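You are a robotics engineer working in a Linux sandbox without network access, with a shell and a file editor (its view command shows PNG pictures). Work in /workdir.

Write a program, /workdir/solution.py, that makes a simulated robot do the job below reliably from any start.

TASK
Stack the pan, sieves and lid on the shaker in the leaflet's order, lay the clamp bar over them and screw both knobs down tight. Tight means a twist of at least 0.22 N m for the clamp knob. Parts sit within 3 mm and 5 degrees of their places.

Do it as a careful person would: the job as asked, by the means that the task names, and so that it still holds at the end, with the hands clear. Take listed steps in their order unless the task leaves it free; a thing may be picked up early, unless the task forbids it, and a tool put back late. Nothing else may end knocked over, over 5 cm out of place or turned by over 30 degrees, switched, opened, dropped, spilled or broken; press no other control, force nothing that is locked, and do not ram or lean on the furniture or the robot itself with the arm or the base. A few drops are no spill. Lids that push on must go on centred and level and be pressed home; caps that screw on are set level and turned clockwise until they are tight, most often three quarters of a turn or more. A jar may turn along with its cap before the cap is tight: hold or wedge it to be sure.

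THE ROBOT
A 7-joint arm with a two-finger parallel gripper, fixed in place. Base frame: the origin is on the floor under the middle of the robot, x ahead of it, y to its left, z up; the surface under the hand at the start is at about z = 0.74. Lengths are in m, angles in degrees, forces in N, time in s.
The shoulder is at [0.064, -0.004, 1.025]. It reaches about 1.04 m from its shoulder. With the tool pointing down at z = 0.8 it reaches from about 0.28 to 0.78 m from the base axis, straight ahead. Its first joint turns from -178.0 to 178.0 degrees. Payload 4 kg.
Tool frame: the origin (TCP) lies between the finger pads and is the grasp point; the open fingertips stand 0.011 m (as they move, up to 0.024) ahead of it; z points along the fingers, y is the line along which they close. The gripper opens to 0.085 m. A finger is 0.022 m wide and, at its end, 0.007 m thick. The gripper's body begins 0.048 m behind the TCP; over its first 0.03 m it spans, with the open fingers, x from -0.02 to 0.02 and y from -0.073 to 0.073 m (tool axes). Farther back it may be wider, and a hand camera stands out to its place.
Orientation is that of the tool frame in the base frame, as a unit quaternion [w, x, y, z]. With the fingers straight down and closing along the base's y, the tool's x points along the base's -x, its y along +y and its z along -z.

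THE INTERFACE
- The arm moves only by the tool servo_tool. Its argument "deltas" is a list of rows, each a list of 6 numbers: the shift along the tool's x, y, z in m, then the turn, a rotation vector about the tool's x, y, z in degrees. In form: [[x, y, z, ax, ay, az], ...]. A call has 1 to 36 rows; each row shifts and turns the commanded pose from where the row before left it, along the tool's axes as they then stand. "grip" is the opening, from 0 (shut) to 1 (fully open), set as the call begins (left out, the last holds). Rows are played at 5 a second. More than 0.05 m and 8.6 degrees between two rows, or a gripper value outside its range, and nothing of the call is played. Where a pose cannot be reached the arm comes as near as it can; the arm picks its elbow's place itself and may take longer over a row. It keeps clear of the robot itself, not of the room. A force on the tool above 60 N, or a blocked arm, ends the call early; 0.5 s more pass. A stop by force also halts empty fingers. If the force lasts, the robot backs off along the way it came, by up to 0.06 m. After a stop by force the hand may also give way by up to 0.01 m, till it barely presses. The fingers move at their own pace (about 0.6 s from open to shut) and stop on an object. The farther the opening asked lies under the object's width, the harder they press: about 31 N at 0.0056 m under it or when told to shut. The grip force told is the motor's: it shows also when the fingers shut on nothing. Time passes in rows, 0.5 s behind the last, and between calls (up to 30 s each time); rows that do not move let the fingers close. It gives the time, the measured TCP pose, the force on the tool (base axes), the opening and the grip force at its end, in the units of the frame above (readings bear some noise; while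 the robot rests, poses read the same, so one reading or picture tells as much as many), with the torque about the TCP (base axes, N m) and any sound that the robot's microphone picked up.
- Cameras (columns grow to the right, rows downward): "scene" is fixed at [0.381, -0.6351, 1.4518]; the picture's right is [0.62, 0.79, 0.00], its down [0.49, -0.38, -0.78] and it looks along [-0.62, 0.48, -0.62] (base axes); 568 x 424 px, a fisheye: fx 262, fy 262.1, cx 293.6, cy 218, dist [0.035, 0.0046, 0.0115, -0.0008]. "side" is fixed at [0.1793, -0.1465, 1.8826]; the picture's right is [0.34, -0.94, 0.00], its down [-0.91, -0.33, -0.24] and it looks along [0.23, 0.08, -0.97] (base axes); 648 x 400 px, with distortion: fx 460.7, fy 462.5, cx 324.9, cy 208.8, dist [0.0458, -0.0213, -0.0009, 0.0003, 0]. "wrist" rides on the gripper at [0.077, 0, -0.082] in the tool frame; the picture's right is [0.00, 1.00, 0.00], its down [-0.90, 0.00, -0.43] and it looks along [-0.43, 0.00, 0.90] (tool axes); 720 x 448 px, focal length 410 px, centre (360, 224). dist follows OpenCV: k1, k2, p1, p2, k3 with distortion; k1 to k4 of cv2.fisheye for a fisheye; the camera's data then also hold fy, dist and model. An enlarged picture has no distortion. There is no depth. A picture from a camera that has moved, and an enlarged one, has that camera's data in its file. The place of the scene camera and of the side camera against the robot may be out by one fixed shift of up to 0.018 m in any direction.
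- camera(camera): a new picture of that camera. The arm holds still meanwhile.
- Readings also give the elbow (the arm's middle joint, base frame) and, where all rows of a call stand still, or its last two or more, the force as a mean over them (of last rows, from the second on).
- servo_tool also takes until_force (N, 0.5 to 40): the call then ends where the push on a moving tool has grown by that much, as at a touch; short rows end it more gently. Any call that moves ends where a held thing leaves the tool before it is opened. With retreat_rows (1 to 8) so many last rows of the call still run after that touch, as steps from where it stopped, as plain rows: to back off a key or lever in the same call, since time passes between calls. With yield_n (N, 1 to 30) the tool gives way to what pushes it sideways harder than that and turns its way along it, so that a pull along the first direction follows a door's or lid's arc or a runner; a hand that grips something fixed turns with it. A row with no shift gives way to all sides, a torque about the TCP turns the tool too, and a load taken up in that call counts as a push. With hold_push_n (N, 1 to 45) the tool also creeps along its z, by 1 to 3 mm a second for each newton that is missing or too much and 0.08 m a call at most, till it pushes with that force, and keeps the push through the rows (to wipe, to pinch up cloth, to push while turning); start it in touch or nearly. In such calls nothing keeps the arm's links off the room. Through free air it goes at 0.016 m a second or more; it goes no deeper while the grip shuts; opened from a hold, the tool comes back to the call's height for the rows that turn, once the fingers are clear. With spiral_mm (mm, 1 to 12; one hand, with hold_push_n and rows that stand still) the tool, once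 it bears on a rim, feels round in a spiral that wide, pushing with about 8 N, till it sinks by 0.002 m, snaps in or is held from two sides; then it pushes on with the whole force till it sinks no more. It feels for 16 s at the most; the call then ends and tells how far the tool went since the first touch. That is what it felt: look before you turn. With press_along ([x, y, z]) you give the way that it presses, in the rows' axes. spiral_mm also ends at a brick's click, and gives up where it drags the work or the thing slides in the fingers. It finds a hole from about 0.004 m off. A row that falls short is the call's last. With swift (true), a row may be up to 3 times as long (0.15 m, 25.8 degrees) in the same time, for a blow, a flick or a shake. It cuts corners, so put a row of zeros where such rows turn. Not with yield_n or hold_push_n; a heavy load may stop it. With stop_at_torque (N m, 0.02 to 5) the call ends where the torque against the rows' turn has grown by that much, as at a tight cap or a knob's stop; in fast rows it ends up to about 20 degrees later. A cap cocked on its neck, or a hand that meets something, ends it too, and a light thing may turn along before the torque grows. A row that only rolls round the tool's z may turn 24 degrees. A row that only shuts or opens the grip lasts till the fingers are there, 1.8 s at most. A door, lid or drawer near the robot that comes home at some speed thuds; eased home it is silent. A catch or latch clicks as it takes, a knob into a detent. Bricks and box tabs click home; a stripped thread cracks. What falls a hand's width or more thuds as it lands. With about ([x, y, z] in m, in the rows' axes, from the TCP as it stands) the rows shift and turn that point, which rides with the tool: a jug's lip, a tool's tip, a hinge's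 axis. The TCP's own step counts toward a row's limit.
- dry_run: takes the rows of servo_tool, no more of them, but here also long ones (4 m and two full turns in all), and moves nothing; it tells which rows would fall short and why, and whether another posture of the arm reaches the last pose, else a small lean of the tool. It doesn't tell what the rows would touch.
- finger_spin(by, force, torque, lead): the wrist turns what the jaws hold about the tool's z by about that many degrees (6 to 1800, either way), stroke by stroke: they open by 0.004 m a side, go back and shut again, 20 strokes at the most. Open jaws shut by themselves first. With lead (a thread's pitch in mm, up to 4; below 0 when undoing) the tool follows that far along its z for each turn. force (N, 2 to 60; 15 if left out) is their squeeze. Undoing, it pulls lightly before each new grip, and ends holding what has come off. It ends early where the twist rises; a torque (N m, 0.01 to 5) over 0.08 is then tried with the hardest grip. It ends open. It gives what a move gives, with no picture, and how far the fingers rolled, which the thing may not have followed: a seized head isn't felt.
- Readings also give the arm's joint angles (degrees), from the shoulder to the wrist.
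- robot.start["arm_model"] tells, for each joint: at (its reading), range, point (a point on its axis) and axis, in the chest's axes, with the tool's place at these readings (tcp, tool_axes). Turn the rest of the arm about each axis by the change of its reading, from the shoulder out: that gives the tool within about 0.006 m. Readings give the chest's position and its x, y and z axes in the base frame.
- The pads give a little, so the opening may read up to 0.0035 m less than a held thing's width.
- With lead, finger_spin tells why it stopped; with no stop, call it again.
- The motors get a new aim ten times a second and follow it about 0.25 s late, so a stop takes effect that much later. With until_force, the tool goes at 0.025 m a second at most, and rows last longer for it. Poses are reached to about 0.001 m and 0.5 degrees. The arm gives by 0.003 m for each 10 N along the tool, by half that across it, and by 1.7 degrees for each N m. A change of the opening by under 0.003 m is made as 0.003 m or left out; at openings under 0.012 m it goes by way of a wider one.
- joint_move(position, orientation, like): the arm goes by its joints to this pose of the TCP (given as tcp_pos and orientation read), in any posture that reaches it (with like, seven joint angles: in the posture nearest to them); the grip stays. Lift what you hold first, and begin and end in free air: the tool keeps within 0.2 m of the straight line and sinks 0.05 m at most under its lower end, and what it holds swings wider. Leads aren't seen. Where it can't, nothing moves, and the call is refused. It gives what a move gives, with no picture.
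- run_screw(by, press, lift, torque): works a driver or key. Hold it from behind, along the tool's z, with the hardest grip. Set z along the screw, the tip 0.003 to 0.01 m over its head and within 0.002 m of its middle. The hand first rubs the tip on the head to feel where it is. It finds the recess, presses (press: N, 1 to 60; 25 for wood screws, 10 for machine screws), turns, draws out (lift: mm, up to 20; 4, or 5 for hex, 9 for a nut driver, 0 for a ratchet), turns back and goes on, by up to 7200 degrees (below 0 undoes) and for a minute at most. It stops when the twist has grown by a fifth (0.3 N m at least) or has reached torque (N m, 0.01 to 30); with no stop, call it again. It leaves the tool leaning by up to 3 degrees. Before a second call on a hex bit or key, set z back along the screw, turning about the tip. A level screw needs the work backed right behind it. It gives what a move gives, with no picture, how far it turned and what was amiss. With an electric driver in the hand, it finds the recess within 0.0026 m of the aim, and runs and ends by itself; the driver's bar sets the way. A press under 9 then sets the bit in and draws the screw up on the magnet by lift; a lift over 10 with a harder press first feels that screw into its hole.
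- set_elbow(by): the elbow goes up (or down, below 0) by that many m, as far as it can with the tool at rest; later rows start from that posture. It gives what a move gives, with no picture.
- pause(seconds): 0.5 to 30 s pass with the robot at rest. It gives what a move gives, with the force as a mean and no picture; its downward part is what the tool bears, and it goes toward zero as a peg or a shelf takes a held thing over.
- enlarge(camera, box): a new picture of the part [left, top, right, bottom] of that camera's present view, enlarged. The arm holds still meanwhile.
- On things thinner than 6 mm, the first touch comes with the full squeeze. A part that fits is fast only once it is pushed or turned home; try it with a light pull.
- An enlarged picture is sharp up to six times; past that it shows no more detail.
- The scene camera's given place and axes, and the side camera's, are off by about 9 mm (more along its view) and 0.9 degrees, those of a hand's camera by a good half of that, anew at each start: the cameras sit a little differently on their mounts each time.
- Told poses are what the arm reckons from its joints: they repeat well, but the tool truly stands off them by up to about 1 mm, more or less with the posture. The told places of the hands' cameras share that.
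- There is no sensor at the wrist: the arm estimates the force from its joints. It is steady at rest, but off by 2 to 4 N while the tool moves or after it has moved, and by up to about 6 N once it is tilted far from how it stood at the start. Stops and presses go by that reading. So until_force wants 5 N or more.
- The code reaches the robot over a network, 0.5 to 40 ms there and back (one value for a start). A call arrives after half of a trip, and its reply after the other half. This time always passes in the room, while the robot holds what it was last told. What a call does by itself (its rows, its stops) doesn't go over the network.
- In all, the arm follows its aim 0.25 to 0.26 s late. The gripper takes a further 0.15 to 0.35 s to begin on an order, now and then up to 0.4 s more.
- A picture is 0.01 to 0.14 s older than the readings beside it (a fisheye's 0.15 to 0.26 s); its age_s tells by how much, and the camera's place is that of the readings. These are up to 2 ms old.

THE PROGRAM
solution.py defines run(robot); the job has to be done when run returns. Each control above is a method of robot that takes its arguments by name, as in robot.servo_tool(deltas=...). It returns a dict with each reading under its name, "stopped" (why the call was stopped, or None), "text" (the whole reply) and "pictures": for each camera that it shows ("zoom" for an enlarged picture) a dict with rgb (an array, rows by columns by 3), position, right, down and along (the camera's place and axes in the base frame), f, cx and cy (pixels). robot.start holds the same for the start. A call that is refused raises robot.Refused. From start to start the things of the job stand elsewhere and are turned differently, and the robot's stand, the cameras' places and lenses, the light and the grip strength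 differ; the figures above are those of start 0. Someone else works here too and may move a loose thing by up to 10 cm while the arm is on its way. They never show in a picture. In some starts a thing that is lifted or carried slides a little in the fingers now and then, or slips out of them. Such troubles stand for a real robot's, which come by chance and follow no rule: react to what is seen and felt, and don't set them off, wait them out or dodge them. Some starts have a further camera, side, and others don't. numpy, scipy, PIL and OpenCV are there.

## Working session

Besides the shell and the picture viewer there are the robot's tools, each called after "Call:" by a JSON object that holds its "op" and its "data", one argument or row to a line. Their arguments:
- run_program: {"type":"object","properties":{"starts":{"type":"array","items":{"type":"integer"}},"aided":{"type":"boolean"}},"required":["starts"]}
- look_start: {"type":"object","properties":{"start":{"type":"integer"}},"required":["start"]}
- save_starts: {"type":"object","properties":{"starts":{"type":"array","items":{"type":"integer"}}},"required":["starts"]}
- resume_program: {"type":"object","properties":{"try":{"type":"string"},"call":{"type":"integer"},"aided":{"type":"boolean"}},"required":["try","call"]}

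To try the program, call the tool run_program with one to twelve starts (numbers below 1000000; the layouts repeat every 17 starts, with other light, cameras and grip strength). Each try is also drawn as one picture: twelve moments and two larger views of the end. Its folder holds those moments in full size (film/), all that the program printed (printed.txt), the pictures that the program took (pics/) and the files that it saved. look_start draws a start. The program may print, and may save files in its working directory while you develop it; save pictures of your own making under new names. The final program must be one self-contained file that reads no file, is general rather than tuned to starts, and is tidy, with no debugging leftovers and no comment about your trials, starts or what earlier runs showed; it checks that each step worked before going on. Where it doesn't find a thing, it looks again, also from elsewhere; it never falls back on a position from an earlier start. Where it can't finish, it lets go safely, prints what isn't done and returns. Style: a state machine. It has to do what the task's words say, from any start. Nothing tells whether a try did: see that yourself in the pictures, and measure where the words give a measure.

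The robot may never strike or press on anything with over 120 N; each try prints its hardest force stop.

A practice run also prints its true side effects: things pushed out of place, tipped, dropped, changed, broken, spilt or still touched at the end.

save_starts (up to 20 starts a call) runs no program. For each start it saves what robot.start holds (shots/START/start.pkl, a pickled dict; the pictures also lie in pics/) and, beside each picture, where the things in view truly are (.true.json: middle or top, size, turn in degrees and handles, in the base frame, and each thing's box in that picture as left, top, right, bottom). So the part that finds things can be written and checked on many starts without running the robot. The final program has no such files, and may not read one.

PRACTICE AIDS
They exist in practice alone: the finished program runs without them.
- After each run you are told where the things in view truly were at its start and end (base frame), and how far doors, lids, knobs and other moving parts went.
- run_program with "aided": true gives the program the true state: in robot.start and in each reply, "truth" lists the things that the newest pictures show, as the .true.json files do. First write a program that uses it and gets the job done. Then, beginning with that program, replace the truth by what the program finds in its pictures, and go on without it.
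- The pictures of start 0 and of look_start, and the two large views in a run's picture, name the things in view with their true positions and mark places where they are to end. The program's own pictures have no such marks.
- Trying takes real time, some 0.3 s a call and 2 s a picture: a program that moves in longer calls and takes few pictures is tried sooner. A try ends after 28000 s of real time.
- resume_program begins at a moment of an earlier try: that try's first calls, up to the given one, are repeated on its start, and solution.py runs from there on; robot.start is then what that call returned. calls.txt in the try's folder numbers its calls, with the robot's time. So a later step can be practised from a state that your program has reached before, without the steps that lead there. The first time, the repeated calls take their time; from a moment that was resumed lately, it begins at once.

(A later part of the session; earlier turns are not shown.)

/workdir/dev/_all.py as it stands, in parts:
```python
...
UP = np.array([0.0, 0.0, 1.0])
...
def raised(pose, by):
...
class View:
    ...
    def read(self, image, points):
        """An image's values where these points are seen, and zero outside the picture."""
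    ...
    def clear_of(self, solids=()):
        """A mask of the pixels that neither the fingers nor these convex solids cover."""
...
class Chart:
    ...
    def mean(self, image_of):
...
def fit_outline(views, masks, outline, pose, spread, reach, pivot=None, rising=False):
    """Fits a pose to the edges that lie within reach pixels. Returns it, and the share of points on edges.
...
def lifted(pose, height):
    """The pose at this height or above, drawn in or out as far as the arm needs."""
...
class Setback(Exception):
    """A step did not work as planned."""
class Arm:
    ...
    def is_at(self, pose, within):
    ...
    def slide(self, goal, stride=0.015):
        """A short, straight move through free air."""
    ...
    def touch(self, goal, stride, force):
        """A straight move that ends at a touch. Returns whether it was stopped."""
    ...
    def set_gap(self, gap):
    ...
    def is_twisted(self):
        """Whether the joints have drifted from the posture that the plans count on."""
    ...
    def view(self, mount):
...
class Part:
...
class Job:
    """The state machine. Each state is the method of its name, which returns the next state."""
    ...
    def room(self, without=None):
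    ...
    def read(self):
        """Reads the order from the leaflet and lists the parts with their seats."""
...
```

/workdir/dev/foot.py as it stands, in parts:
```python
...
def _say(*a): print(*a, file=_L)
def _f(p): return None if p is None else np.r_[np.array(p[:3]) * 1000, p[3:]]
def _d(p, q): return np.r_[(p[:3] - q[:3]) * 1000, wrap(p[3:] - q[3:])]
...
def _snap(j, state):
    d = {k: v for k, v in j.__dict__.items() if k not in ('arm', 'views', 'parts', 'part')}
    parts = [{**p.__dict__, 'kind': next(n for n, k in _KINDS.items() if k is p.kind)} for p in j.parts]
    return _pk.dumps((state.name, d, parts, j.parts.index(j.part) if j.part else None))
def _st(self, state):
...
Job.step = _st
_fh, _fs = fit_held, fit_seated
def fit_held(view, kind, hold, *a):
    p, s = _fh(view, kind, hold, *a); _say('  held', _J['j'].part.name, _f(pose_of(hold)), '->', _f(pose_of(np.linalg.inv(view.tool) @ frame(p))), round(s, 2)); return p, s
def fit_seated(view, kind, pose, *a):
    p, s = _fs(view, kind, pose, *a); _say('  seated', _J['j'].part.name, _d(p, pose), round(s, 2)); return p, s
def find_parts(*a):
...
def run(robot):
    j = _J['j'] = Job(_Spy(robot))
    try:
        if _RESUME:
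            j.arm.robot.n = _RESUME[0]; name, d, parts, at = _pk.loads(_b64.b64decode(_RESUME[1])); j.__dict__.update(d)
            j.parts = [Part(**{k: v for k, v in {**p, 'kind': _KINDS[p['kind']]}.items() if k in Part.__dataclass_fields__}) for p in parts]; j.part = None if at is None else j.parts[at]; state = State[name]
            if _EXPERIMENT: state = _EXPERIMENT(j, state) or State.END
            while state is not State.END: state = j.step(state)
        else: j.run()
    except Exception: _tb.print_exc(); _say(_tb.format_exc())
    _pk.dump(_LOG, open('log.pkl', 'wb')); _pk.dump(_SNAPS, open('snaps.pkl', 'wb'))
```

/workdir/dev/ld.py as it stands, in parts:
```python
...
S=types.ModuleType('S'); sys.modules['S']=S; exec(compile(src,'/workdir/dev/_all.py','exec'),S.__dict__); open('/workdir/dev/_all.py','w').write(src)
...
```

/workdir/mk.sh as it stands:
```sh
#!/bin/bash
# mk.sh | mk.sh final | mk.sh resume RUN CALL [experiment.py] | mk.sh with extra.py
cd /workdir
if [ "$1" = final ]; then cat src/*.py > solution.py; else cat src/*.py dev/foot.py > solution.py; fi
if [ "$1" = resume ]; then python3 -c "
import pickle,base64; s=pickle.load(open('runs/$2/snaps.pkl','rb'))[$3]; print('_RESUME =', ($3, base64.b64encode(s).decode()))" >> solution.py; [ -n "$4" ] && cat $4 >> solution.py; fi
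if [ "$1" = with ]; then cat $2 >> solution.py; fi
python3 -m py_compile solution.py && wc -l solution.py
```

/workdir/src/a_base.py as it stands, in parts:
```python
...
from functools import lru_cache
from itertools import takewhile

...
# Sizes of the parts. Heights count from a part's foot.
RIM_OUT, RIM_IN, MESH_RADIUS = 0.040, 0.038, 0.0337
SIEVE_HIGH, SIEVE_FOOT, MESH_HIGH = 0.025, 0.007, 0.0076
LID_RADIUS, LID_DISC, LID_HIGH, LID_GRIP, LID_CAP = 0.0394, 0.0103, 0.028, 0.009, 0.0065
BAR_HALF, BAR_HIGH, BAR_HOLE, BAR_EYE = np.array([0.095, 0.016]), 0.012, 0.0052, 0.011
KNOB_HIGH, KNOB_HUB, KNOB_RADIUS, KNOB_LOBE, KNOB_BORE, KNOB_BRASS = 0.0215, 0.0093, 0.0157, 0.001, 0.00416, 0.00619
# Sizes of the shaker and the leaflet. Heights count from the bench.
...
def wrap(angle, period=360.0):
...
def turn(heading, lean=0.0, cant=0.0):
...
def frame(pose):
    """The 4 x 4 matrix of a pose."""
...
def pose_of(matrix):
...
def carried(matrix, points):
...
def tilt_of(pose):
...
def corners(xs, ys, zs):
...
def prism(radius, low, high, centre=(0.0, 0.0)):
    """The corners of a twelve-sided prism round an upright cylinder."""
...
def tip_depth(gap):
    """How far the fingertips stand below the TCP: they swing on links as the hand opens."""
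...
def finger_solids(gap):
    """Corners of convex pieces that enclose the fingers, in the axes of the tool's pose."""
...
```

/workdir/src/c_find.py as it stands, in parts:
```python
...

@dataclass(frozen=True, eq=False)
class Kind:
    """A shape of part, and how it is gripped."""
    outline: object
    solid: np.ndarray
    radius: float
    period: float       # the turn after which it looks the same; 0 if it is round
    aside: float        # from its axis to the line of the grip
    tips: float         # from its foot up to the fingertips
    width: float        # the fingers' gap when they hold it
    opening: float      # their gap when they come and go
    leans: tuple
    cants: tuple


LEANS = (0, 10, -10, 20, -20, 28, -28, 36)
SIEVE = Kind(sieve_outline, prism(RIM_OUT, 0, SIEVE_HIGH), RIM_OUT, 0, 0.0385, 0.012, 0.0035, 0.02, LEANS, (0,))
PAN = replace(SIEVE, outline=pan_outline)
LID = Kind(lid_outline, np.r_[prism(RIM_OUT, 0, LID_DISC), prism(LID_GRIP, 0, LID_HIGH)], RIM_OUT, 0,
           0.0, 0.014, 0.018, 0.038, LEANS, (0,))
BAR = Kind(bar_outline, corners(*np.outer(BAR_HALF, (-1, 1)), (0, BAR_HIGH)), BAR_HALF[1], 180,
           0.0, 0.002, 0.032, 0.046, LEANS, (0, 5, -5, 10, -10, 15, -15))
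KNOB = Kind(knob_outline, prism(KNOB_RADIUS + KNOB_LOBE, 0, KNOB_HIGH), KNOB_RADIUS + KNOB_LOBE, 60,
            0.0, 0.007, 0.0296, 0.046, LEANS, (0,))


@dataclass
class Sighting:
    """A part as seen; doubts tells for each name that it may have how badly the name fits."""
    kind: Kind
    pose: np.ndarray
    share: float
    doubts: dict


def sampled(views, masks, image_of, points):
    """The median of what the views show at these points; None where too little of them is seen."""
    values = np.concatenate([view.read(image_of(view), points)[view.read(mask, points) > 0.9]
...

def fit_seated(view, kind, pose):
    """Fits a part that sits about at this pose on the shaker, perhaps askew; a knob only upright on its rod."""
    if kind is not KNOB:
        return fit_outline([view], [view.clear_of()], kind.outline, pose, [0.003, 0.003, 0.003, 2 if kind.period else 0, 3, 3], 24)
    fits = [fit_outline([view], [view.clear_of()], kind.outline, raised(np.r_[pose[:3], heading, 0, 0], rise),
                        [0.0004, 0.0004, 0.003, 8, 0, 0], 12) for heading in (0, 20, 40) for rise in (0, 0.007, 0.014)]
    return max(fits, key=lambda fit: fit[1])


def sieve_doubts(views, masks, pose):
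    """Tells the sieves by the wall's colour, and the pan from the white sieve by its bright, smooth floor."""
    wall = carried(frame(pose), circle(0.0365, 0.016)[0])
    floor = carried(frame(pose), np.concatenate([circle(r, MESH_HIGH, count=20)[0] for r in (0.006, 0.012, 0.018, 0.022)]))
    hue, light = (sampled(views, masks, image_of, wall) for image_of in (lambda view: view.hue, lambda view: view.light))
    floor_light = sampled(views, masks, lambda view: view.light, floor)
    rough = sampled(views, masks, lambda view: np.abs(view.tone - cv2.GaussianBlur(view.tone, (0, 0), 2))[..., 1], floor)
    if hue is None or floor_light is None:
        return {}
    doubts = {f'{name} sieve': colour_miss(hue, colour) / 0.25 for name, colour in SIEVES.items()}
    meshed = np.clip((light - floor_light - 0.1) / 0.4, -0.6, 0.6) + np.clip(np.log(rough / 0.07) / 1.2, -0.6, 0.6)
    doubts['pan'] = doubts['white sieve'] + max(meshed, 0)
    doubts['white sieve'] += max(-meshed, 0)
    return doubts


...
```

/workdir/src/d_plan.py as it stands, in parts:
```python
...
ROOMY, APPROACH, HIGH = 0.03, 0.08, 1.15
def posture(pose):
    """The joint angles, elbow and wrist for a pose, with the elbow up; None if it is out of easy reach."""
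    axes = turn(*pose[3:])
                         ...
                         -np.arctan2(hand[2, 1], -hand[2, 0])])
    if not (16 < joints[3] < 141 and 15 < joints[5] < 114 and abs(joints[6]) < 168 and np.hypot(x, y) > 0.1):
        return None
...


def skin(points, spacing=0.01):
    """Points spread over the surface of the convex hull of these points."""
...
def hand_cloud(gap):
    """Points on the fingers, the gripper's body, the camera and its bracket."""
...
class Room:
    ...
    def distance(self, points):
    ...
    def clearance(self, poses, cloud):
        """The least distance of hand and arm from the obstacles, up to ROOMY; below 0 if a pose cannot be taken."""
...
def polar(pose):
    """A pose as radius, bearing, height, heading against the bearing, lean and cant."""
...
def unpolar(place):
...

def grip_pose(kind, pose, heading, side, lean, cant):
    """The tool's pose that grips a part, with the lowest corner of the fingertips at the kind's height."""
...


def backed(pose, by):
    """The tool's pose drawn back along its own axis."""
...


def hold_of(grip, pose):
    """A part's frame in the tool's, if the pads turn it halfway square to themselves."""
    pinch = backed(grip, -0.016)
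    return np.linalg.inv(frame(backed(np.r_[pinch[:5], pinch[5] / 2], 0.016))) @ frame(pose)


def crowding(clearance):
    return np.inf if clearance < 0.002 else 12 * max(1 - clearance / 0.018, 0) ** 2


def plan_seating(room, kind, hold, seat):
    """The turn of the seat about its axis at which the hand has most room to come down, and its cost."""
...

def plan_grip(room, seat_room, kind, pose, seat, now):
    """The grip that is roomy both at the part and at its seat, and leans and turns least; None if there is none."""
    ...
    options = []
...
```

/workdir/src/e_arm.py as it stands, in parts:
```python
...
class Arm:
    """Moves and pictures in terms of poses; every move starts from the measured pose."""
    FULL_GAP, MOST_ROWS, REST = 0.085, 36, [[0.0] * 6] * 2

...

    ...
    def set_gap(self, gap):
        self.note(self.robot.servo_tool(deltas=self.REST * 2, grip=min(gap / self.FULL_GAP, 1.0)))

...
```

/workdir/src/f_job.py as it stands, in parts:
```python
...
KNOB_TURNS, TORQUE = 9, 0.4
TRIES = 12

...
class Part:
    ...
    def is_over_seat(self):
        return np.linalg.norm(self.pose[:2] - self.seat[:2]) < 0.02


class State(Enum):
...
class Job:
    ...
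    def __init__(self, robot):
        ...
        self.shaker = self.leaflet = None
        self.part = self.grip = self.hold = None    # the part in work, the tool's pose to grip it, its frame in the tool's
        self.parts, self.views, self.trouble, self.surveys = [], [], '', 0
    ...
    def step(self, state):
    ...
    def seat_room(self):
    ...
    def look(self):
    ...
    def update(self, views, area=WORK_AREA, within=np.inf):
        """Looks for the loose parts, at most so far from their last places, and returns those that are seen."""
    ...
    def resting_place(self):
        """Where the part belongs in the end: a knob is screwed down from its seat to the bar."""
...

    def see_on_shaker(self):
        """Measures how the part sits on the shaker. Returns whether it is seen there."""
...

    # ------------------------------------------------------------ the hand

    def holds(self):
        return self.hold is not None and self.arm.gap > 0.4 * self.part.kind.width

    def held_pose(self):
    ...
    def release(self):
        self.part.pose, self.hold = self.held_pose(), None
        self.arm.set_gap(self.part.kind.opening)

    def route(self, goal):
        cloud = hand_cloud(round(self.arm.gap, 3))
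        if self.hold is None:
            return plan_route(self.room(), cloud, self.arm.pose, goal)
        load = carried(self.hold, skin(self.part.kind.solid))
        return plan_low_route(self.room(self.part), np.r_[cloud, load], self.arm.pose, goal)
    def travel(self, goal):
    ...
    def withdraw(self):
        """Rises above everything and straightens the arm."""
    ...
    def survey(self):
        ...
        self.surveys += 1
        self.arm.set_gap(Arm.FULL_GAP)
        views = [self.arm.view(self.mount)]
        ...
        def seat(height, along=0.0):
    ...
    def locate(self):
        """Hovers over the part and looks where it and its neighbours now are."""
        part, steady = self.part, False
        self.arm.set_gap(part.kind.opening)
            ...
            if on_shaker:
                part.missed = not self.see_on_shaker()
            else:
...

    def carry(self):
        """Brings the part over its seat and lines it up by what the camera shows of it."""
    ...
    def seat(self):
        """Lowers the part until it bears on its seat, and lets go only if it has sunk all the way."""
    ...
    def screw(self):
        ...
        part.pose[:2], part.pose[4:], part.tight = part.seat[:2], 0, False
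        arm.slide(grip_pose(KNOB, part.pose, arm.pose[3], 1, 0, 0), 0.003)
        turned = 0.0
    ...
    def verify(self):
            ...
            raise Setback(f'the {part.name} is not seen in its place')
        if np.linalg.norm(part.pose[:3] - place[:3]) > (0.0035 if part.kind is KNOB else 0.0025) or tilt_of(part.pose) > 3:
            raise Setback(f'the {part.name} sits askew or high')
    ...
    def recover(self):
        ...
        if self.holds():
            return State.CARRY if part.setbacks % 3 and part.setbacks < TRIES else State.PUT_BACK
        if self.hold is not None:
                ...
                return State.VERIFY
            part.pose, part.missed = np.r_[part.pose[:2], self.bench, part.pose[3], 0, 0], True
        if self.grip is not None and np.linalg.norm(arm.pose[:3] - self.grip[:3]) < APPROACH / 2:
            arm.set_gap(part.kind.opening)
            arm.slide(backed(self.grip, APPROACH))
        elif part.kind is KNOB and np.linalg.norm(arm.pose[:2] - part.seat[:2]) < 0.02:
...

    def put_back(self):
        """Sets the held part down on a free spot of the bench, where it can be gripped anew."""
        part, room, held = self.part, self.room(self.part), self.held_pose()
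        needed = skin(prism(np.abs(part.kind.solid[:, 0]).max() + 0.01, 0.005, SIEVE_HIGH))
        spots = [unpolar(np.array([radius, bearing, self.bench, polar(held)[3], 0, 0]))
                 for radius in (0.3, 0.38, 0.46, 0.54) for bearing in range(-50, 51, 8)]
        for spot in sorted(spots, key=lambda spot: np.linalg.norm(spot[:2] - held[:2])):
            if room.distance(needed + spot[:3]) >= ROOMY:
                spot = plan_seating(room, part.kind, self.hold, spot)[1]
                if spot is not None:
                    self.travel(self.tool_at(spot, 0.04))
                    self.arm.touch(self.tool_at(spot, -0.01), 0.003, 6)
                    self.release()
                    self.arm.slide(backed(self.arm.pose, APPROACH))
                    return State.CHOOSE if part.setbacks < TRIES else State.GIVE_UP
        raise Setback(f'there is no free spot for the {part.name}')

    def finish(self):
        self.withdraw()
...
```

View /workdir/v/a.png

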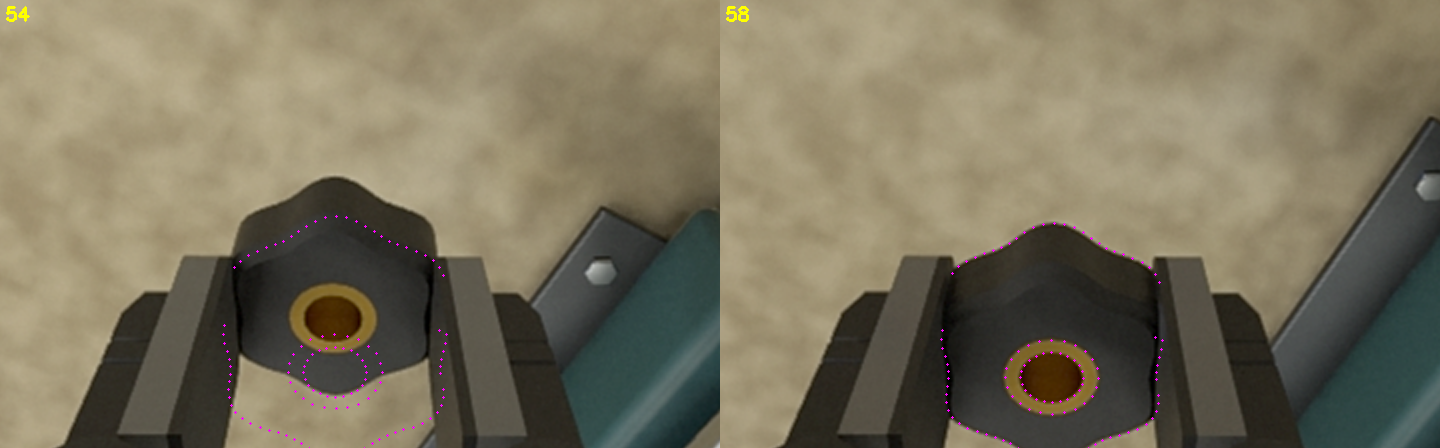

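```bash
cd /workdir && cp -r src dev/src_v16 && python3 - <<'E'
import pickle
s=pickle.load(open('shots/0/start.pkl','rb'))
print([ (j['range']) for j in s['arm_model']['joints']] if 'joints' in s['arm_model'] else s['arm_model'])
p='/workdir/src/c_find.py'; s=open(p).read()
old=s[s.index("@dataclass(frozen=True, eq=False)\nclass Kind"):s.index("@dataclass\nclass Sighting")]
new='''@dataclass(frozen=True, eq=False)
class Kind:
    """A shape of part, and how it is gripped."""
    outline: object
    solid: np.ndarray
    radius: float
    period: float       # the turn after which it looks the same; 0 if it is round
    waist: float        # from its foot up to where it is widest
    aside: float        # from its axis to the line of the grip
    tips: float         # from its foot up to the fingertips
    width: float        # the fingers' gap when they hold it
    opening: float      # their gap when they come and go
    cants: tuple = (0,)


SIEVE = Kind(sieve_outline, np.r_[prism(FOOT_RADIUS, 0, SIEVE_FOOT), prism(RIM_OUT, SIEVE_FOOT, SIEVE_HIGH)], RIM_OUT,
             period=0, waist=0.016, aside=0.0385, tips=0.012, width=0.0035, opening=0.02)
PAN = replace(SIEVE, outline=pan_outline)
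LID = Kind(lid_outline, np.r_[prism(RIM_OUT, 0, LID_DISC), prism(LID_GRIP, LID_DISC, LID_HIGH)], RIM_OUT,
           period=0, waist=0.0085, aside=0.0, tips=0.014, width=0.018, opening=0.038)
BAR = Kind(bar_outline, corners(*np.outer(BAR_HALF, (-1, 1)), (0, BAR_HIGH)), BAR_HALF[1],
           period=180, waist=0.006, aside=0.0, tips=0.002, width=0.032, opening=0.046, cants=(0, 5, -5, 10, -10, 15, -15))
KNOB = Kind(knob_outline, np.r_[prism(HUB_RADIUS, 0, KNOB_HUB), prism(KNOB_RADIUS + KNOB_LOBE, KNOB_HUB, KNOB_HIGH)],
            KNOB_RADIUS, period=60, waist=0.0154, aside=0.0, tips=0.007, width=0.0296, opening=0.046)


'''
open(p,'w').write(s.replace(old,new))
p='/workdir/src/a_base.py'; s=open(p).read()
s=s.replace("RIM_OUT, RIM_IN, MESH_RADIUS = 0.040, 0.038, 0.0337","RIM_OUT, RIM_IN, FOOT_RADIUS, MESH_RADIUS = 0.040, 0.038, 0.0365, 0.0337")
s=s.replace("KNOB_HIGH, KNOB_HUB, KNOB_RADIUS, KNOB_LOBE, KNOB_BORE, KNOB_BRASS = 0.0215, 0.0093, 0.0157, 0.001, 0.00416, 0.00619",
"KNOB_HIGH, KNOB_RADIUS, KNOB_LOBE, KNOB_BORE, KNOB_BRASS = 0.0215, 0.0157, 0.001, 0.00416, 0.00619\nKNOB_HUB, HUB_RADIUS = 0.0093, 0.009")
open(p,'w').write(s)

p='/workdir/src/d_plan.py'; s=open(p).read()
s=s.replace("if not (16 < joints[3] < 141 and 15 < joints[5] < 114 and abs(joints[6]) < 168 and np.hypot(x, y) > 0.1):",
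"if not (16 < joints[3] < 141 and 15 < joints[5] < 114 and np.abs(joints[4::2]).max() < 168 and np.hypot(x, y) > 0.1):")
old=s[s.index("def grip_pose"):s.index("def backed")]
new='''LEANS = (0, 10, -10, 20, -20, 28, -28, 36)
LEAN_BACK, LEAN_FORTH = -40, 80     # the most that the hand leans near the bench: the camera hinders it backwards
TIPS_BACK = 70                      # let go with less tilt than this, a part falls onto its foot
FULL_GAP = 0.085


@dataclass
class Grip:
    pose: np.ndarray
    width: float
    opening: float
    across: bool = False    # it spans a toppled part, which is to be set upright on the bench first


def grip_pose(kind, pose, heading, side, lean, cant):
    """The tool's pose that grips a part at these angles to it, with the fingertips at the kind's height."""
    sunk = 0.008 * abs(np.sin(np.radians(lean))) + (kind.opening / 2 - 0.003) * abs(np.sin(np.radians(cant)))
    pinch = np.r_[turn(heading) @ [0, side * kind.aside, kind.tips + 0.006 + sunk], heading, lean, cant]
    return pose_of(frame(pose) @ frame(backed(pinch, tip_depth(kind.width) - 0.006)))


'''
s=s.replace(old,new)
old=s[s.index("def hold_of"):s.index("def crowding")]
new='''def hold_of(grip, pose):
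    """A part's frame in the tool's, if the pads turn it halfway square to themselves."""
    pinch = frame([0, 0, -0.016, 0, 0, 0])
    hold = np.linalg.inv(frame(grip) @ pinch) @ frame(pose)
    askew = np.cross(hold[:3, 2] * [1, 0, 1], hold[:3, 2])
    hold[:3] = Rotation.from_rotvec(-askew / 2).as_matrix() @ hold[:3]
    return pinch @ hold


'''
s=s.replace(old,new)
old=s[s.index("def plan_grip"):]
new='''def approach_cost(room, grip):
    way = [backed(grip.pose, by) for by in (0, 0.01, 0.025, 0.05, APPROACH)]
    return crowding(min(room.clearance(way, hand_cloud(grip.opening)), room.clearance(way[:1], hand_cloud(grip.width))))


def turning_cost(pose, now):
    """What speaks against a grip at this pose: a twisted wrist, and a hand that hovers elsewhere."""
    there = np.linalg.norm(backed(pose, APPROACH)[:3] - now[:3]) < 0.02 and abs(wrap(pose[3] - now[3])) < 15
    return (polar(pose)[3] / 120) ** 2 + (0 if there else 1)


def plan_grip(room, seat_room, kind, pose, seat, now):
    """The grip that is roomy both at the part and at its seat, and leans and turns least; None if there is none."""
    first = 0.0 if kind.period else polar(pose)[1] - pose[3]
    options = []
    for heading, side, lean, cant in product(first + np.arange(0, 360, kind.period or 15), (1, -1)[:1 + bool(kind.aside)],
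                                             LEANS, kind.cants):
        tool = grip_pose(kind, pose, heading, side, lean, cant)
        if tilt_of(tool) < 50:
            cost = turning_cost(tool, now) + abs(lean) / 12 + abs(cant) / 3
            options.append((cost, Grip(tool, kind.width, kind.opening), (side, lean)))
    best, seatings = (np.inf, None), {}
    for cost, grip, manner in sorted(options, key=lambda option: option[0]):
        if cost < best[0]:
            cost += approach_cost(room, grip)
        if cost < best[0]:
            if manner not in seatings:
                seatings[manner] = plan_seating(seat_room, kind, hold_of(grip.pose, pose), seat)[0]
            best = min(best, (cost + seatings[manner], grip), key=lambda choice: choice[0])
    return best[1]


def plan_rescue(room, kind, pose, now):
    """The grip across a toppled part from which the hand can turn it most upright; None if there is none."""
    width, opening = 2 * kind.radius, min(2 * kind.radius + 0.014, FULL_GAP)
    fingers = np.concatenate(finger_solids(width) + finger_solids(opening))
    options = []
    for heading, lean in product(range(0, 360, 180 if kind is BAR else 10), range(LEAN_BACK, 190, 4)):
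        tool = pose_of(frame(pose) @ frame(backed(np.array([0, 0, kind.waist, heading, lean, 0]), tip_depth(width) - 0.006)))
        if LEAN_BACK - 1 < tool[4] < 50 and abs(tool[5]) < 15:
            tool[2] += max(room.bench + 0.0015 - carried(frame(tool), fingers)[:, 2].min(), 0)
            left = lean - LEAN_FORTH
            cost = turning_cost(tool, now) + abs(tool[5]) / 3 + (max(lean, 20) / 10 if left < TIPS_BACK else 30 + abs(tool[4]) / 10)
            options.append((cost, Grip(tool, width, opening, across=True)))
    best = np.inf, None
    for cost, grip in sorted(options, key=lambda option: option[0]):
        if cost < best[0]:
            best = min(best, (cost + approach_cost(room, grip), grip), key=lambda choice: choice[0])
    return best[1]


def places_to_set_down(room, kind, hold, grip, now):
    """The tool's poses that bring a held part onto a free spot of the bench, the most upright and roomy first.

    A part that cannot be turned far enough to fall onto its foot is laid down flat on its head.
    """
    upright = wrap(np.degrees(np.arctan2(hold[0, 2], hold[2, 2])) - 90) + 90
    leans = [lean for lean in (min(upright, LEAN_FORTH), LEAN_FORTH - 10) if 0 <= upright - lean < TIPS_BACK]
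    spots = [unpolar(np.array([radius, bearing, room.bench + 0.01, 0, 0, 0]))
             for radius in np.arange(0.3, 0.63, 0.04) for bearing in np.degrees(np.arange(-0.5, 0.41, 0.04) / radius) if abs(bearing) < 70]
    size = np.abs(kind.solid[:, 0]).max()
    for lean in leans + [upright - 180] * (upright > 120):
        load = carried(frame([0, 0, 0, 0, lean, 0]) @ hold, kind.solid)
        offset = np.r_[load[:, :2].mean(0), load[:, 2].min() + 0.01 - 0.012 * (lean > 45)]
        for margin in (0.04, 0.015, -0.015):
            around = skin(prism(size + margin, 0, SIEVE_HIGH), 0.02)
            options = [np.r_[spot[:3] - turn(spot[3] + twist) @ offset, spot[3] + twist, lean, 0] for spot in spots
                       if room.distance(around + spot[:3]) >= ROOMY for twist in range(-150, 151, 30)]
            for pose in sorted(options, key=lambda pose: np.linalg.norm(pose[:2] - now[:2]) + abs(wrap(pose[3] - now[3])) / 600):
                if approach_cost(room, replace(grip, pose=pose)) < 1:
                    yield pose
'''
s=s.replace(old,new)
open(p,'w').write(s)
p='/workdir/src/a_base.py'; s=open(p).read()
s=s.replace("from itertools import takewhile","from itertools import islice, product, takewhile")
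open(p,'w').write(s)
p='/workdir/src/e_arm.py'; s=open(p).read()
s=s.replace("FULL_GAP, MOST_ROWS, REST = 0.085, 36,","MOST_ROWS, REST = 36,").replace("self.FULL_GAP","FULL_GAP")
open(p,'w').write(s)
E
```

```text
{'at': [43.74, 13.98, -0.54, 71.61, 0.12, 94.42, 135.72], 'range': [[-175.0, 175.0], [-126.0, 126.0], [-175.0, 175.0], [2.0, 145.0], [-175.0, 175.0], [-117.0, 117.0], [-175.0, 175.0]], 'point': [[0.06, 0.0, -0.1284], [0.0637, -0.0039, 0.0], [0.1048, 0.0267, 0.2041], [0.1371, 0.0664, 0.4083], [0.2815, 0.2159, 0.4243], [0.3571, 0.2898, 0.4325], [0.3569, 0.2899, 0.265]], 'axis': [[0.0, 0.0, 1.0], [-0.6914, 0.7225, 0.0], [-0.1746, -0.1671, -0.9704], [-0.6979, 0.7162, 0.0023], [-0.7142, -0.6957, -0.0769], [-0.6978, 0.7163, 0.0001], [0.0002, 0.0001, 1.0]], 'slides': [False, False, False, False, False, False, False], 'tcp': [0.3569, 0.2899, 0.123], 'tool_axes': [[-1.0, 0.0004, 0.0002], [0.0004, 1.0, -0.0001], [-0.0002, -0.0001, -1.0]]}
```

```bash
cd /workdir && python3 - <<'E'
p='/workdir/src/f_job.py'; s=open(p).read()
def rep(a,b,n=1):
    global s
    assert s.count(a)>=1,a
    s=s.replace(a,b)
rep("Arm.FULL_GAP","FULL_GAP")
rep("self.part = self.grip = self.hold = None    # the part in work, the tool's pose to grip it, its frame in the tool's",
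    "self.part = self.grip = self.hold = None    # the part in work, the way to grip it, its frame in the tool's")
rep("self.arm.gap > 0.4 * self.part.kind.width","self.arm.gap > 0.4 * self.grip.width")
rep("""        self.part.pose, self.hold = self.held_pose(), None
        self.arm.set_gap(self.part.kind.opening)
""","""        self.part.pose, self.hold = self.held_pose(), None
        self.arm.set_gap(self.grip.opening)

    def assume_standing(self):
        \"\"\"Expects a part that has left the fingers to stand on the bench under them.\"\"\"
        middle = carried(frame(self.part.pose), self.part.kind.waist * UP)
        self.part.pose = np.r_[middle[:2], self.bench, self.part.pose[3], 0, 0]
""")
old=s[s.index("        part, steady = self.part, False"):s.index("    def carry(self)")]
new='''        part, arm, steady = self.part, self.arm, False
        for _ in range(4):
            before, room = part.pose, self.room(part)
            self.grip = (plan_grip(self.seat_room() if part.is_over_seat() else room, self.seat_room(), part.kind, part.pose,
                                   part.seat, arm.pose) or plan_rescue(room, part.kind, part.pose, arm.pose))
            part.missed = self.grip is None
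            if part.missed:
                raise Setback(f'there is no way to grip the {part.name}')
            if abs(arm.gap - self.grip.opening) > 0.002:
                arm.set_gap(self.grip.opening)
            hover = backed(self.grip.pose, APPROACH)
            if not (steady and arm.is_at(hover, 0.025)):
                self.travel(hover)
            if steady:
                return State.PICK
            if tilt_of(before) < 3 and before[2] < self.bench + 0.004:
                part.missed = part not in self.update([self.look()], before[:2] + np.array([[-0.22], [0.22]]), 0.13)
            else:
                part.missed = not self.see_at(before)
            if part.missed:
                raise Setback(f'the {part.name} is no longer there')
            steady = np.linalg.norm(part.pose[:2] - before[:2]) < 0.015
        raise Setback(f'the {part.name} does not stay in its place')

    def pick(self):
        """Grips the part and lifts it; a knob that is on its rod already stays there."""
        part, arm, grip = self.part, self.arm, self.grip
        arm.slide(backed(grip.pose, 0.04))
        part.missed = arm.touch(grip.pose, 0.005, 10)
        if part.missed:
            raise Setback(f'the fingers met something on their way to the {part.name}')
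        hold = hold_of(arm.pose, part.pose)
        arm.set_gap(0.0)
        if abs(arm.gap - grip.width) > 0.0025 + 0.1 * grip.width:
            raise Setback(f'the {part.name} is not gripped')
        self.hold = hold
        if part.kind is KNOB and part.is_over_seat():
            return State.SEAT
        arm.slide(raised(grip.pose, 0.008 + (part.entry if part.is_over_seat() else SIEVE_FOOT)), 0.005)
        arm.slide(backed(grip.pose, APPROACH))
        return State.PUT_BACK if grip.across else State.CARRY

'''
rep(old,new)
old=s[s.index("    def see_on_shaker"):s.index("    # ------------------------------------------------------------ the hand")]
new='''    def see_at(self, pose):
        """Measures how the part lies near this pose. Returns whether it is seen there."""
        on_rod = self.part.kind is KNOB and self.part.is_over_seat()
        pose, share = fit_on_rod(self.look(), self.resting_place()) if on_rod else fit_near([self.look()], self.part.kind, pose)
        if share > 0.5:
            self.part.pose = pose
        return share > 0.5

'''
rep(old,new)
rep("part.missed = not self.see_on_shaker()","part.missed = not self.see_at(place)")
rep("        return np.linalg.norm(self.pose[:2] - self.seat[:2]) < 0.02","        return np.linalg.norm(self.pose[:2] - self.seat[:2]) < 0.5 * self.kind.radius and tilt_of(self.pose) < 30")
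rep("arm.slide(grip_pose(KNOB, part.pose, arm.pose[3], 1, 0, 0), 0.003)","arm.slide(grip_pose(KNOB, part.pose, arm.pose[3] - part.pose[3], 1, 0, 0), 0.003)")
rep("""        if np.linalg.norm(part.pose[:3] - place[:3]) > (0.0035 if part.kind is KNOB else 0.0025) or tilt_of(part.pose) > 3:""",
"""        off = np.linalg.norm([*(part.pose[:2] - place[:2]), max(part.pose[2] - place[2], 0)])
        if off > (0.0035 if part.kind is KNOB else 0.0025) or tilt_of(part.pose) > 3:""")
rep("return State.CARRY if part.setbacks % 3 and part.setbacks < TRIES else State.PUT_BACK","return State.CARRY if part.setbacks % 3 and part.setbacks < TRIES and not self.grip.across else State.PUT_BACK")
rep("""            part.pose, part.missed = np.r_[part.pose[:2], self.bench, part.pose[3], 0, 0], True
        if self.grip is not None and np.linalg.norm(arm.pose[:3] - self.grip[:3]) < APPROACH / 2:
            arm.set_gap(part.kind.opening)
            arm.slide(backed(self.grip, APPROACH))""","""            self.assume_standing()
            part.missed = True
        if self.grip is not None and np.linalg.norm(arm.pose[:3] - self.grip.pose[:3]) < 0.6 * APPROACH:
            arm.set_gap(self.grip.opening)
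            arm.slide(backed(self.grip.pose, APPROACH))""")
old=s[s.index("    def put_back(self)"):s.index("    def finish(self)")]
new='''    def put_back(self):
        """Sets the held part down on a free spot of the bench, as upright as may be, to be gripped anew."""
        part, arm = self.part, self.arm
        places = islice(places_to_set_down(self.room(part), part.kind, self.hold, self.grip, arm.pose), 40)
        place = next((place for place in places if self.route(raised(place, 0.04))), None)
        if place is None:
            raise Setback(f'there is no free spot for the {part.name}')
        self.travel(raised(place, 0.04))
        arm.touch(raised(place, -0.01 if place[4] < 45 else 0), 0.003, 6)
        self.release()
        arm.slide(backed(arm.pose, APPROACH))
        self.assume_standing()
        part.setbacks += 1
        return State.CHOOSE if part.setbacks < TRIES else State.GIVE_UP

'''
rep(old,new)
rep("TRIES = 12","TRIES = 15")
open(p,'w').write(s)

p='/workdir/src/c_find.py'; s=open(p).read()
old=s[s.index("def fit_seated"):s.index("def sieve_doubts")]
new='''def fit_near(views, kind, pose):
    """Fits a part that lies about at this pose, perhaps askew."""
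    return fit_outline(views, [view.clear_of() for view in views], kind.outline, pose,
                       [0.003, 0.003, 0.003, {BAR: 2, KNOB: 8}.get(kind, 0), 3, 3], 24)


def fit_on_rod(view, pose):
    """Fits a knob that sits upright on its rod, at this pose or above it."""
    fits = [fit_outline([view], [view.clear_of()], knob_outline, raised(np.r_[pose[:3], heading, 0, 0], rise),
                        [0.0004, 0.0004, 0.003, 8, 0, 0], 12) for heading in (0, 20, 40) for rise in (0, 0.007, 0.014)]
    return max(fits, key=lambda fit: fit[1])


'''
rep(old,new); open(p,'w').write(s)

p='/workdir/dev/foot.py'; s=open(p).read()
rep("_fh, _fs = fit_held, fit_seated","_fh, _fs, _fr = fit_held, fit_near, fit_on_rod")
rep("""def fit_seated(view, kind, pose, *a):
    p, s = _fs(view, kind, pose, *a); _say('  seated',""","""def fit_on_rod(view, pose):
    p, s = _fr(view, pose); _say('  seated knob', _d(p, pose), round(s, 2)); return p, s
def fit_near(view, kind, pose, *a):
    p, s = _fs(view, kind, pose, *a); _say('  seated',""")
rep("    return _pk.dumps((state.name, d,","    d['grip'] = j.grip and j.grip.__dict__\n    return _pk.dumps((state.name, d,")
rep("j.__dict__.update(d)\n","j.__dict__.update(d); j.grip = j.grip and Grip(**j.grip)\n")
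open(p,'w').write(s)
E
cat > dev/x_topple.py <<'E'
_TOPPLE = ['pan', 'green sieve', 'white sieve', 'lid', 'bar', 'knob']
def _topple(j, name):
    part = j.part = next(p for p in j.parts if p.name == name); arm = j.arm
    if arm.is_twisted(): j.withdraw()
    if j.step(State.LOCATE) is not State.PICK: return
    w = part.kind.waist
    fake = pose_of(frame(part.pose) @ frame([0, 0, 2 * w, 0, 0, 180]))
    j.grip = plan_rescue(j.room(part), part.kind, fake, arm.pose); _say('rescue', name, _f(j.grip.pose))
    arm.set_gap(j.grip.opening); j.travel(backed(j.grip.pose, APPROACH)); j.look()
    part.pose = fake
    if j.step(State.PICK) is not State.PUT_BACK: j.step(State.RECOVER); return
    j.look()
    nxt = j.step(State.PUT_BACK); j.look()
    if nxt is State.RECOVER: return True
    print(name, 'put', _f(arm.pose), np.round(arm.reply['joint angles']))
    _J['s'] = 'STRAY'
    arm.set_gap(FULL_GAP)
    for h in (-70, 0, 70):
        j.travel(lifted(np.r_[part.pose[:3], polar(part.pose)[1] + h, 10, 0], j.bench + 0.22)); j.look()
    print('  ', [(t['centre'], t['tilt']) for t in arm.robot.truth if name in t['name']])
def _HOOK(j, state):
    if state is State.CHOOSE:
        for name in _TOPPLE:
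            try:
                if _topple(j, name): break
            except Setback as e: print(name, 'SETBACK', e); _say('SETBACK', e); j.withdraw()
        return State.FINISH
E
./mk.sh with dev/x_topple.py
```

```text
1570 solution.py
```

Call:
{"op": "run_program", "data": {
  "starts": [110,111],
  "aided": true
}}

```text
start 110: the program ran to its end; ended at 127 s after 44 calls; force stops 0; side effects: sv green is still touched; picture: runs/017_start110/film.png
truly, at the start (base frame, m): catch pan middle [0.685, 0.105, 0.752], turned -91.0 degrees; purple sieve middle [0.419, 0.066, 0.752], turned -32.0 degrees; blue sieve middle [0.672, -0.388, 0.752], turned -2.0 degrees; green sieve middle [0.44, 0.355, 0.752], turned 166.0 degrees; yellow sieve middle [0.403, -0.373, 0.752], turned -117.0 degrees; orange sieve middle [0.593, 0.3, 0.752], turned 1.0 degrees; red sieve middle [0.762, -0.153, 0.752], turned -21.0 degrees; white sieve middle [0.477, 0.236, 0.752], turned -20.0 degrees; sieve lid middle [0.523, -0.405, 0.754], turned -1.0 degrees; clamp bar middle [0.647, -0.191, 0.746], turned 91.0 degrees; clamp knob middle [0.482, -0.286, 0.75], turned -5.0 degrees; clamp knob middle [0.59, 0.19, 0.75], turned -153.0 degrees
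truly, at the end (base frame, m): catch pan middle [0.685, 0.105, 0.752], turned -91.0 degrees; purple sieve middle [0.419, 0.066, 0.752], turned -32.0 degrees; blue sieve middle [0.672, -0.388, 0.752], turned -2.0 degrees; green sieve middle [0.439, 0.406, 0.813], turned 166.0 degrees; yellow sieve middle [0.403, -0.373, 0.752], turned -117.0 degrees; orange sieve middle [0.593, 0.3, 0.752], turned 1.0 degrees; red sieve middle [0.762, -0.153, 0.752], turned -21.0 degrees; white sieve middle [0.477, 0.236, 0.752], turned -20.0 degrees; sieve lid middle [0.523, -0.405, 0.754], turned -1.0 degrees; clamp bar middle [0.647, -0.191, 0.746], turned 91.0 degrees; clamp knob middle [0.482, -0.286, 0.75], turned -5.0 degrees; clamp knob middle [0.59, 0.19, 0.75], turned -153.0 degrees
pan SETBACK there is no clear way
Traceback (most recent call last):
  File "solution.py", line 1541, in run
    else: j.run()
          ~~~~~^^
  File "solution.py", line 1108, in run
    state = self.step(state)
  File "solution.py", line 1514, in _st
    nxt = (_HOOK and _HOOK(self, state)) or _step(self, state)
                     ~~~~~^^^^^^^^^^^^^
  File "solution.py", line 1568, in _HOOK
    if _topple(j, name): break
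       ~~~~~~~^^^^^^^^^
  File "solution.py", line 1556, in _topple
    nxt = j.step(State.PUT_BACK); j.look()
  File "solution.py", line 1514, in _st
    nxt = (_HOOK and _HOOK(self, state)) or _step(self, state)
                                            ~~~~~^^^^^^^^^^^^^
  File "solution.py", line 1112, in step
    return getattr(self, state.name.lower())()
           ~~~~~~~~~~~~~~~~~~~~~~~~~~~~~~~~~^^
  File "solution.py", line 1449, in put_back
    place = next((place for place in places if self.route(raised(place, 0.04))), None)
  File "solution.py", line 1449, in <genexpr>
    place = next((place for place in places if self.route(raised(place, 0.04))), None)
                                     ^^^^^^
  File "solution.py", line 950, in places_to_set_down
    for lean in leans + [upright - 180] * (upright > 120):
                        ~~~~~~~~~~~~~~~~^~~~~~~~~~~~~~~~~
TypeError: can't multiply sequence by non-int of type 'numpy.bool'

start 111: the program ran to its end; ended at 112 s after 37 calls; force stops 0; side effects: sv pan is still touched; picture: runs/017_start111/film.png
truly, at the start (base frame, m): catch pan middle [0.476, -0.022, 0.752], turned 82.0 degrees; purple sieve middle [0.314, 0.152, 0.752], turned -75.0 degrees; blue sieve middle [0.545, -0.331, 0.752], turned 168.0 degrees; green sieve middle [0.536, 0.166, 0.752], turned 94.0 degrees; yellow sieve middle [0.308, -0.609, 0.752], turned -162.0 degrees; orange sieve middle [0.429, 0.137, 0.752], turned -94.0 degrees; red sieve middle [0.514, -0.58, 0.752], turned 65.0 degrees; white sieve middle [0.304, -0.274, 0.752], turned -91.0 degrees; sieve lid middle [0.326, -0.457, 0.754], turned -65.0 degrees; clamp bar middle [0.654, -0.214, 0.746], turned 10.0 degrees; clamp knob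 middle [0.541, -0.461, 0.75], turned -23.0 degrees; clamp knob middle [0.294, 0.017, 0.75], turned -70.0 degrees
truly, at the end (base frame, m): catch pan middle [0.515, 0.011, 0.813], turned 82.0 degrees; purple sieve middle [0.314, 0.152, 0.752], turned -75.0 degrees; blue sieve middle [0.545, -0.331, 0.752], turned 168.0 degrees; green sieve middle [0.536, 0.166, 0.752], turned 94.0 degrees; yellow sieve middle [0.308, -0.609, 0.752], turned -162.0 degrees; orange sieve middle [0.429, 0.137, 0.752], turned -94.0 degrees; red sieve middle [0.514, -0.58, 0.752], turned 65.0 degrees; white sieve middle [0.304, -0.274, 0.752], turned -91.0 degrees; sieve lid middle [0.326, -0.457, 0.754], turned -65.0 degrees; clamp bar middle [0.654, -0.214, 0.746], turned 10.0 degrees; clamp knob middle [0.541, -0.461, 0.75], turned -23.0 degrees; clamp knob middle [0.294, 0.017, 0.75], turned -70.0 degrees; leaflet middle [0.72, 0.167, 0.873], turned -96.0 degrees
Traceback (most recent call last):
  File "solution.py", line 1541, in run
    else: j.run()
          ~~~~~^^
  File "solution.py", line 1108, in run
    state = self.step(state)
  File "solution.py", line 1514, in _st
    nxt = (_HOOK and _HOOK(self, state)) or _step(self, state)
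                     ~~~~~^^^^^^^^^^^^^
  File "solution.py", line 1568, in _HOOK
    if _topple(j, name): break
       ~~~~~~~^^^^^^^^^
  File "solution.py", line 1556, in _topple
    nxt = j.step(State.PUT_BACK); j.look()
  File "solution.py", line 1514, in _st
    nxt = (_HOOK and _HOOK(self, state)) or _step(self, state)
                                            ~~~~~^^^^^^^^^^^^^
  File "solution.py", line 1112, in step
    return getattr(self, state.name.lower())()
           ~~~~~~~~~~~~~~~~~~~~~~~~~~~~~~~~~^^
  File "solution.py", line 1449, in put_back
    place = next((place for place in places if self.route(raised(place, 0.04))), None)
  File "solution.py", line 1449, in <genexpr>
    place = next((place for place in places if self.route(raised(place, 0.04))), None)
                                     ^^^^^^
  File "solution.py", line 950, in places_to_set_down
    for lean in leans + [upright - 180] * (upright > 120):
                        ~~~~~~~~~~~~~~~~^~~~~~~~~~~~~~~~~
TypeError: can't multiply sequence by non-int of type 'numpy.bool'
```

```bash
cd /workdir && python3 - <<'E'
p='/workdir/src/d_plan.py'; s=open(p).read()
s=s.replace("for lean in leans + [upright - 180] * (upright > 120):","for lean in [*leans, upright - 180] if upright > 120 else leans:")
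open(p,'w').write(s)
E
cat > dev/t33.py <<'E'
# offline: rescue planning for every part pretended inverted
import sys; sys.path.insert(0,'/workdir/dev')
from ld import *
from multiprocessing import Pool
from itertools import islice
KIND=lambda n: S.KNOB if n=='knob' else S.BAR if n=='bar' else S.LID if n=='lid' else S.SIEVE
def one(d):
    log=pickle.load(open(d+'/log.pkl','rb')); e=next(e for e in log if e['parts'] and all(q[1] is not None for q in e['parts'])); out=[]
    j=S.Job.__new__(S.Job); j.shaker,j.leaflet,j.bench=e['shaker'],e['leaflet'],e['bench']
    j.parts=[S.Part(n,KIND(n),s,0.007,p) for n,p,s,pl in e['parts']]; j.arm=types.SimpleNamespace()
    for k in (0,2,4,7,8,9,10):
        part=j.part=j.parts[k]; keep=part.pose; t=time.time(); j.hold=None
        part.pose=S.pose_of(S.frame(keep)@S.frame([0,0,keep[2]*0+(0.028 if k==8 else part.kind.solid[:,2].max()),0,0,180]))
        j.arm.pose=S.lifted(np.r_[keep[:3],S.polar(keep)[1],10,0],j.bench+0.25)
        g=j.grip=S.plan_rescue(j.room(part),part.kind,part.pose,j.arm.pose); msg=f'{d[-3:]} {part.name[:6]:6} r{S.polar(keep)[0]:.2f} '
        if g is None: out.append(msg+'NOGRIP'); part.pose=keep; continue
        j.arm.gap=g.opening; hover=S.backed(g.pose,S.APPROACH)
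        msg+=f'tw{S.polar(g.pose)[3]:.0f} l{g.pose[4]:.0f} '+('' if j.route(hover) else 'NOWAY ')
        j.hold=S.hold_of(g.pose,part.pose); j.arm.pose=hover; j.arm.gap=g.width
        for n,pl in enumerate(islice(S.places_to_set_down(j.room(part),part.kind,j.hold,g,hover),40)):
            w=j.route(S.raised(pl,0.04))
            if w: msg+=f'n{n} r{S.polar(pl)[0]:.2f} tw{S.polar(pl)[3]:.0f} l{pl[4]:.0f} d{np.linalg.norm(pl[:2]-keep[:2]):.2f} h{max(p[2] for p in w)-j.bench:.2f} {S.posture(pl)[0].round().astype(int)}'; break
        else: msg+='NOPLACE'
        out.append(msg+f' {time.time()-t:.0f}s'); part.pose=keep
    return out
if __name__=='__main__':
    for o in Pool(2).map(one,[f'/workdir/runs/016_start{k}' for k in sys.argv[1:]]): print('\n'.join(o))
E
OMP_NUM_THREADS=1 python3 dev/t33.py 110 111 115 107
```

```text
110 pan    r0.63 tw80 l-40 NOWAY n0 r0.38 tw91 l80 d0.44 h0.33 [-72  73   0  91 -50  90 168] 1s
110 blue s r0.73 tw102 l-40 NOWAY n0 r0.38 tw91 l80 d0.35 h0.12 [-72  73   0  91 -50  90 168] 1s
110 yellow r0.51 tw-42 l-40 n14 r0.46 tw-91 l80 d0.13 h0.09 [ -28   76    0   76   55   96 -157] 7s
110 white  r0.48 tw40 l-36 n0 r0.38 tw-91 l80 d0.19 h0.09 [  90   73    0   91   50   90 -168] 1s
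110 lid    r0.62 tw81 l-40 n0 r0.38 tw92 l80 d0.24 h0.09 [-73  73   0  90 -49  91 167] 1s
110 bar    r0.62 tw-70 l-32 n0 r0.38 tw-93 l80 d0.46 h0.18 [ -29   67    0   92   48   94 -164] 0s
110 knob   r0.56 tw48 l-32 n0 r0.35 tw29 l-32 d0.26 h0.10 [47 51  0 96 12 64 12] 3s
111 pan    r0.42 tw42 l-40 n8 r0.54 tw-60 l80 d0.34 h0.15 [  71   72    0   95   83   81 -167] 6s
111 blue s r0.59 tw-6 l-0 n0 r0.46 tw-90 l0 d0.66 h0.15 [ 42  43   0 104   0  33 -90] 1s
111 yellow r0.66 tw-92 l-40 NOWAY n0 r0.42 tw-91 l80 d0.92 h0.15 [  83   74    0   84   53   93 -163] 1s
111 white  r0.37 tw-91 l-40 n0 r0.38 tw91 l80 d0.14 h0.18 [-109   73    0   91  -50   90  168] 1s
111 lid    r0.53 tw49 l-40 n1 r0.54 tw61 l80 d0.05 h0.09 [-89  72   0  95 -82  81 167] 1s
111 bar    r0.63 tw30 l-0 n0 r0.54 tw-30 l0 d0.59 h0.33 [ 40  49   0  86   0  45 -30] 1s
111 knob   r0.67 tw90 l-40 NOWAY n1 r0.39 tw59 l-40 d0.35 h0.09 [-49  55   0  92  26  69  22] 3s
115 pan    r0.60 tw71 l-40 n0 r0.58 tw90 l80 d0.34 h0.21 [-22  86   0  45 -63 104 137] 1s
115 blue s r0.30 tw52 l-40 n0 r0.58 tw60 l80 d0.42 h0.24 [-30  74   0  88 -85  81 161] 1s
115 yellow r0.40 tw-25 l-40 n2 r0.42 tw-91 l80 d0.06 h0.09 [ -26   75    0   84   53   93 -163] 2s
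115 white  r0.34 tw33 l-40 n0 r0.58 tw90 l80 d0.45 h0.12 [-22  86   0  44 -63 104 137] 1s
115 lid    r0.56 tw-66 l-40 n0 r0.62 tw-61 l80 d0.49 h0.09 [  25   75    0   80   85   81 -155] 0s
115 bar    r0.56 tw118 l-40 n0 r0.57 tw62 l80 d0.01 h0.14 [-56  68   0  91 -82  82 159] 0s
115 knob   r0.21 tw-57 l-40 n0 r0.46 tw-89 l-40 d0.26 h0.09 [-62  54   0  94 -43  59 -34] 2s
107 pan    r0.68 tw130 l-40 n0 r0.50 tw91 l80 d0.38 h0.12 [ 12  79   0  67 -58  98 151] 1s
107 blue s r0.40 tw-116 l-40 n8 r0.38 tw-91 l80 d0.36 h0.09 [ -30   73    0   91   50   90 -168] 7s
107 yellow r0.65 tw-92 l-40 NOWAY n9 r0.42 tw-91 l80 d0.30 h0.09 [ -32   75    0   84   53   93 -163] 6s
107 white  r0.38 tw64 l-40 n16 r0.38 tw-91 l80 d0.07 h0.15 [  54   73    0   91   50   90 -168] 9s
107 lid    r0.63 tw83 l-40 NOWAY n0 r0.46 tw91 l80 d0.22 h0.09 [-82  77   0  75 -55  96 157] 1s
107 bar    r0.76 NOGRIP
107 knob   r0.58 tw70 l-40 n0 r0.62 tw89 l-40 d0.07 h0.09 [50 69  0 55 39 75 55] 3s
```

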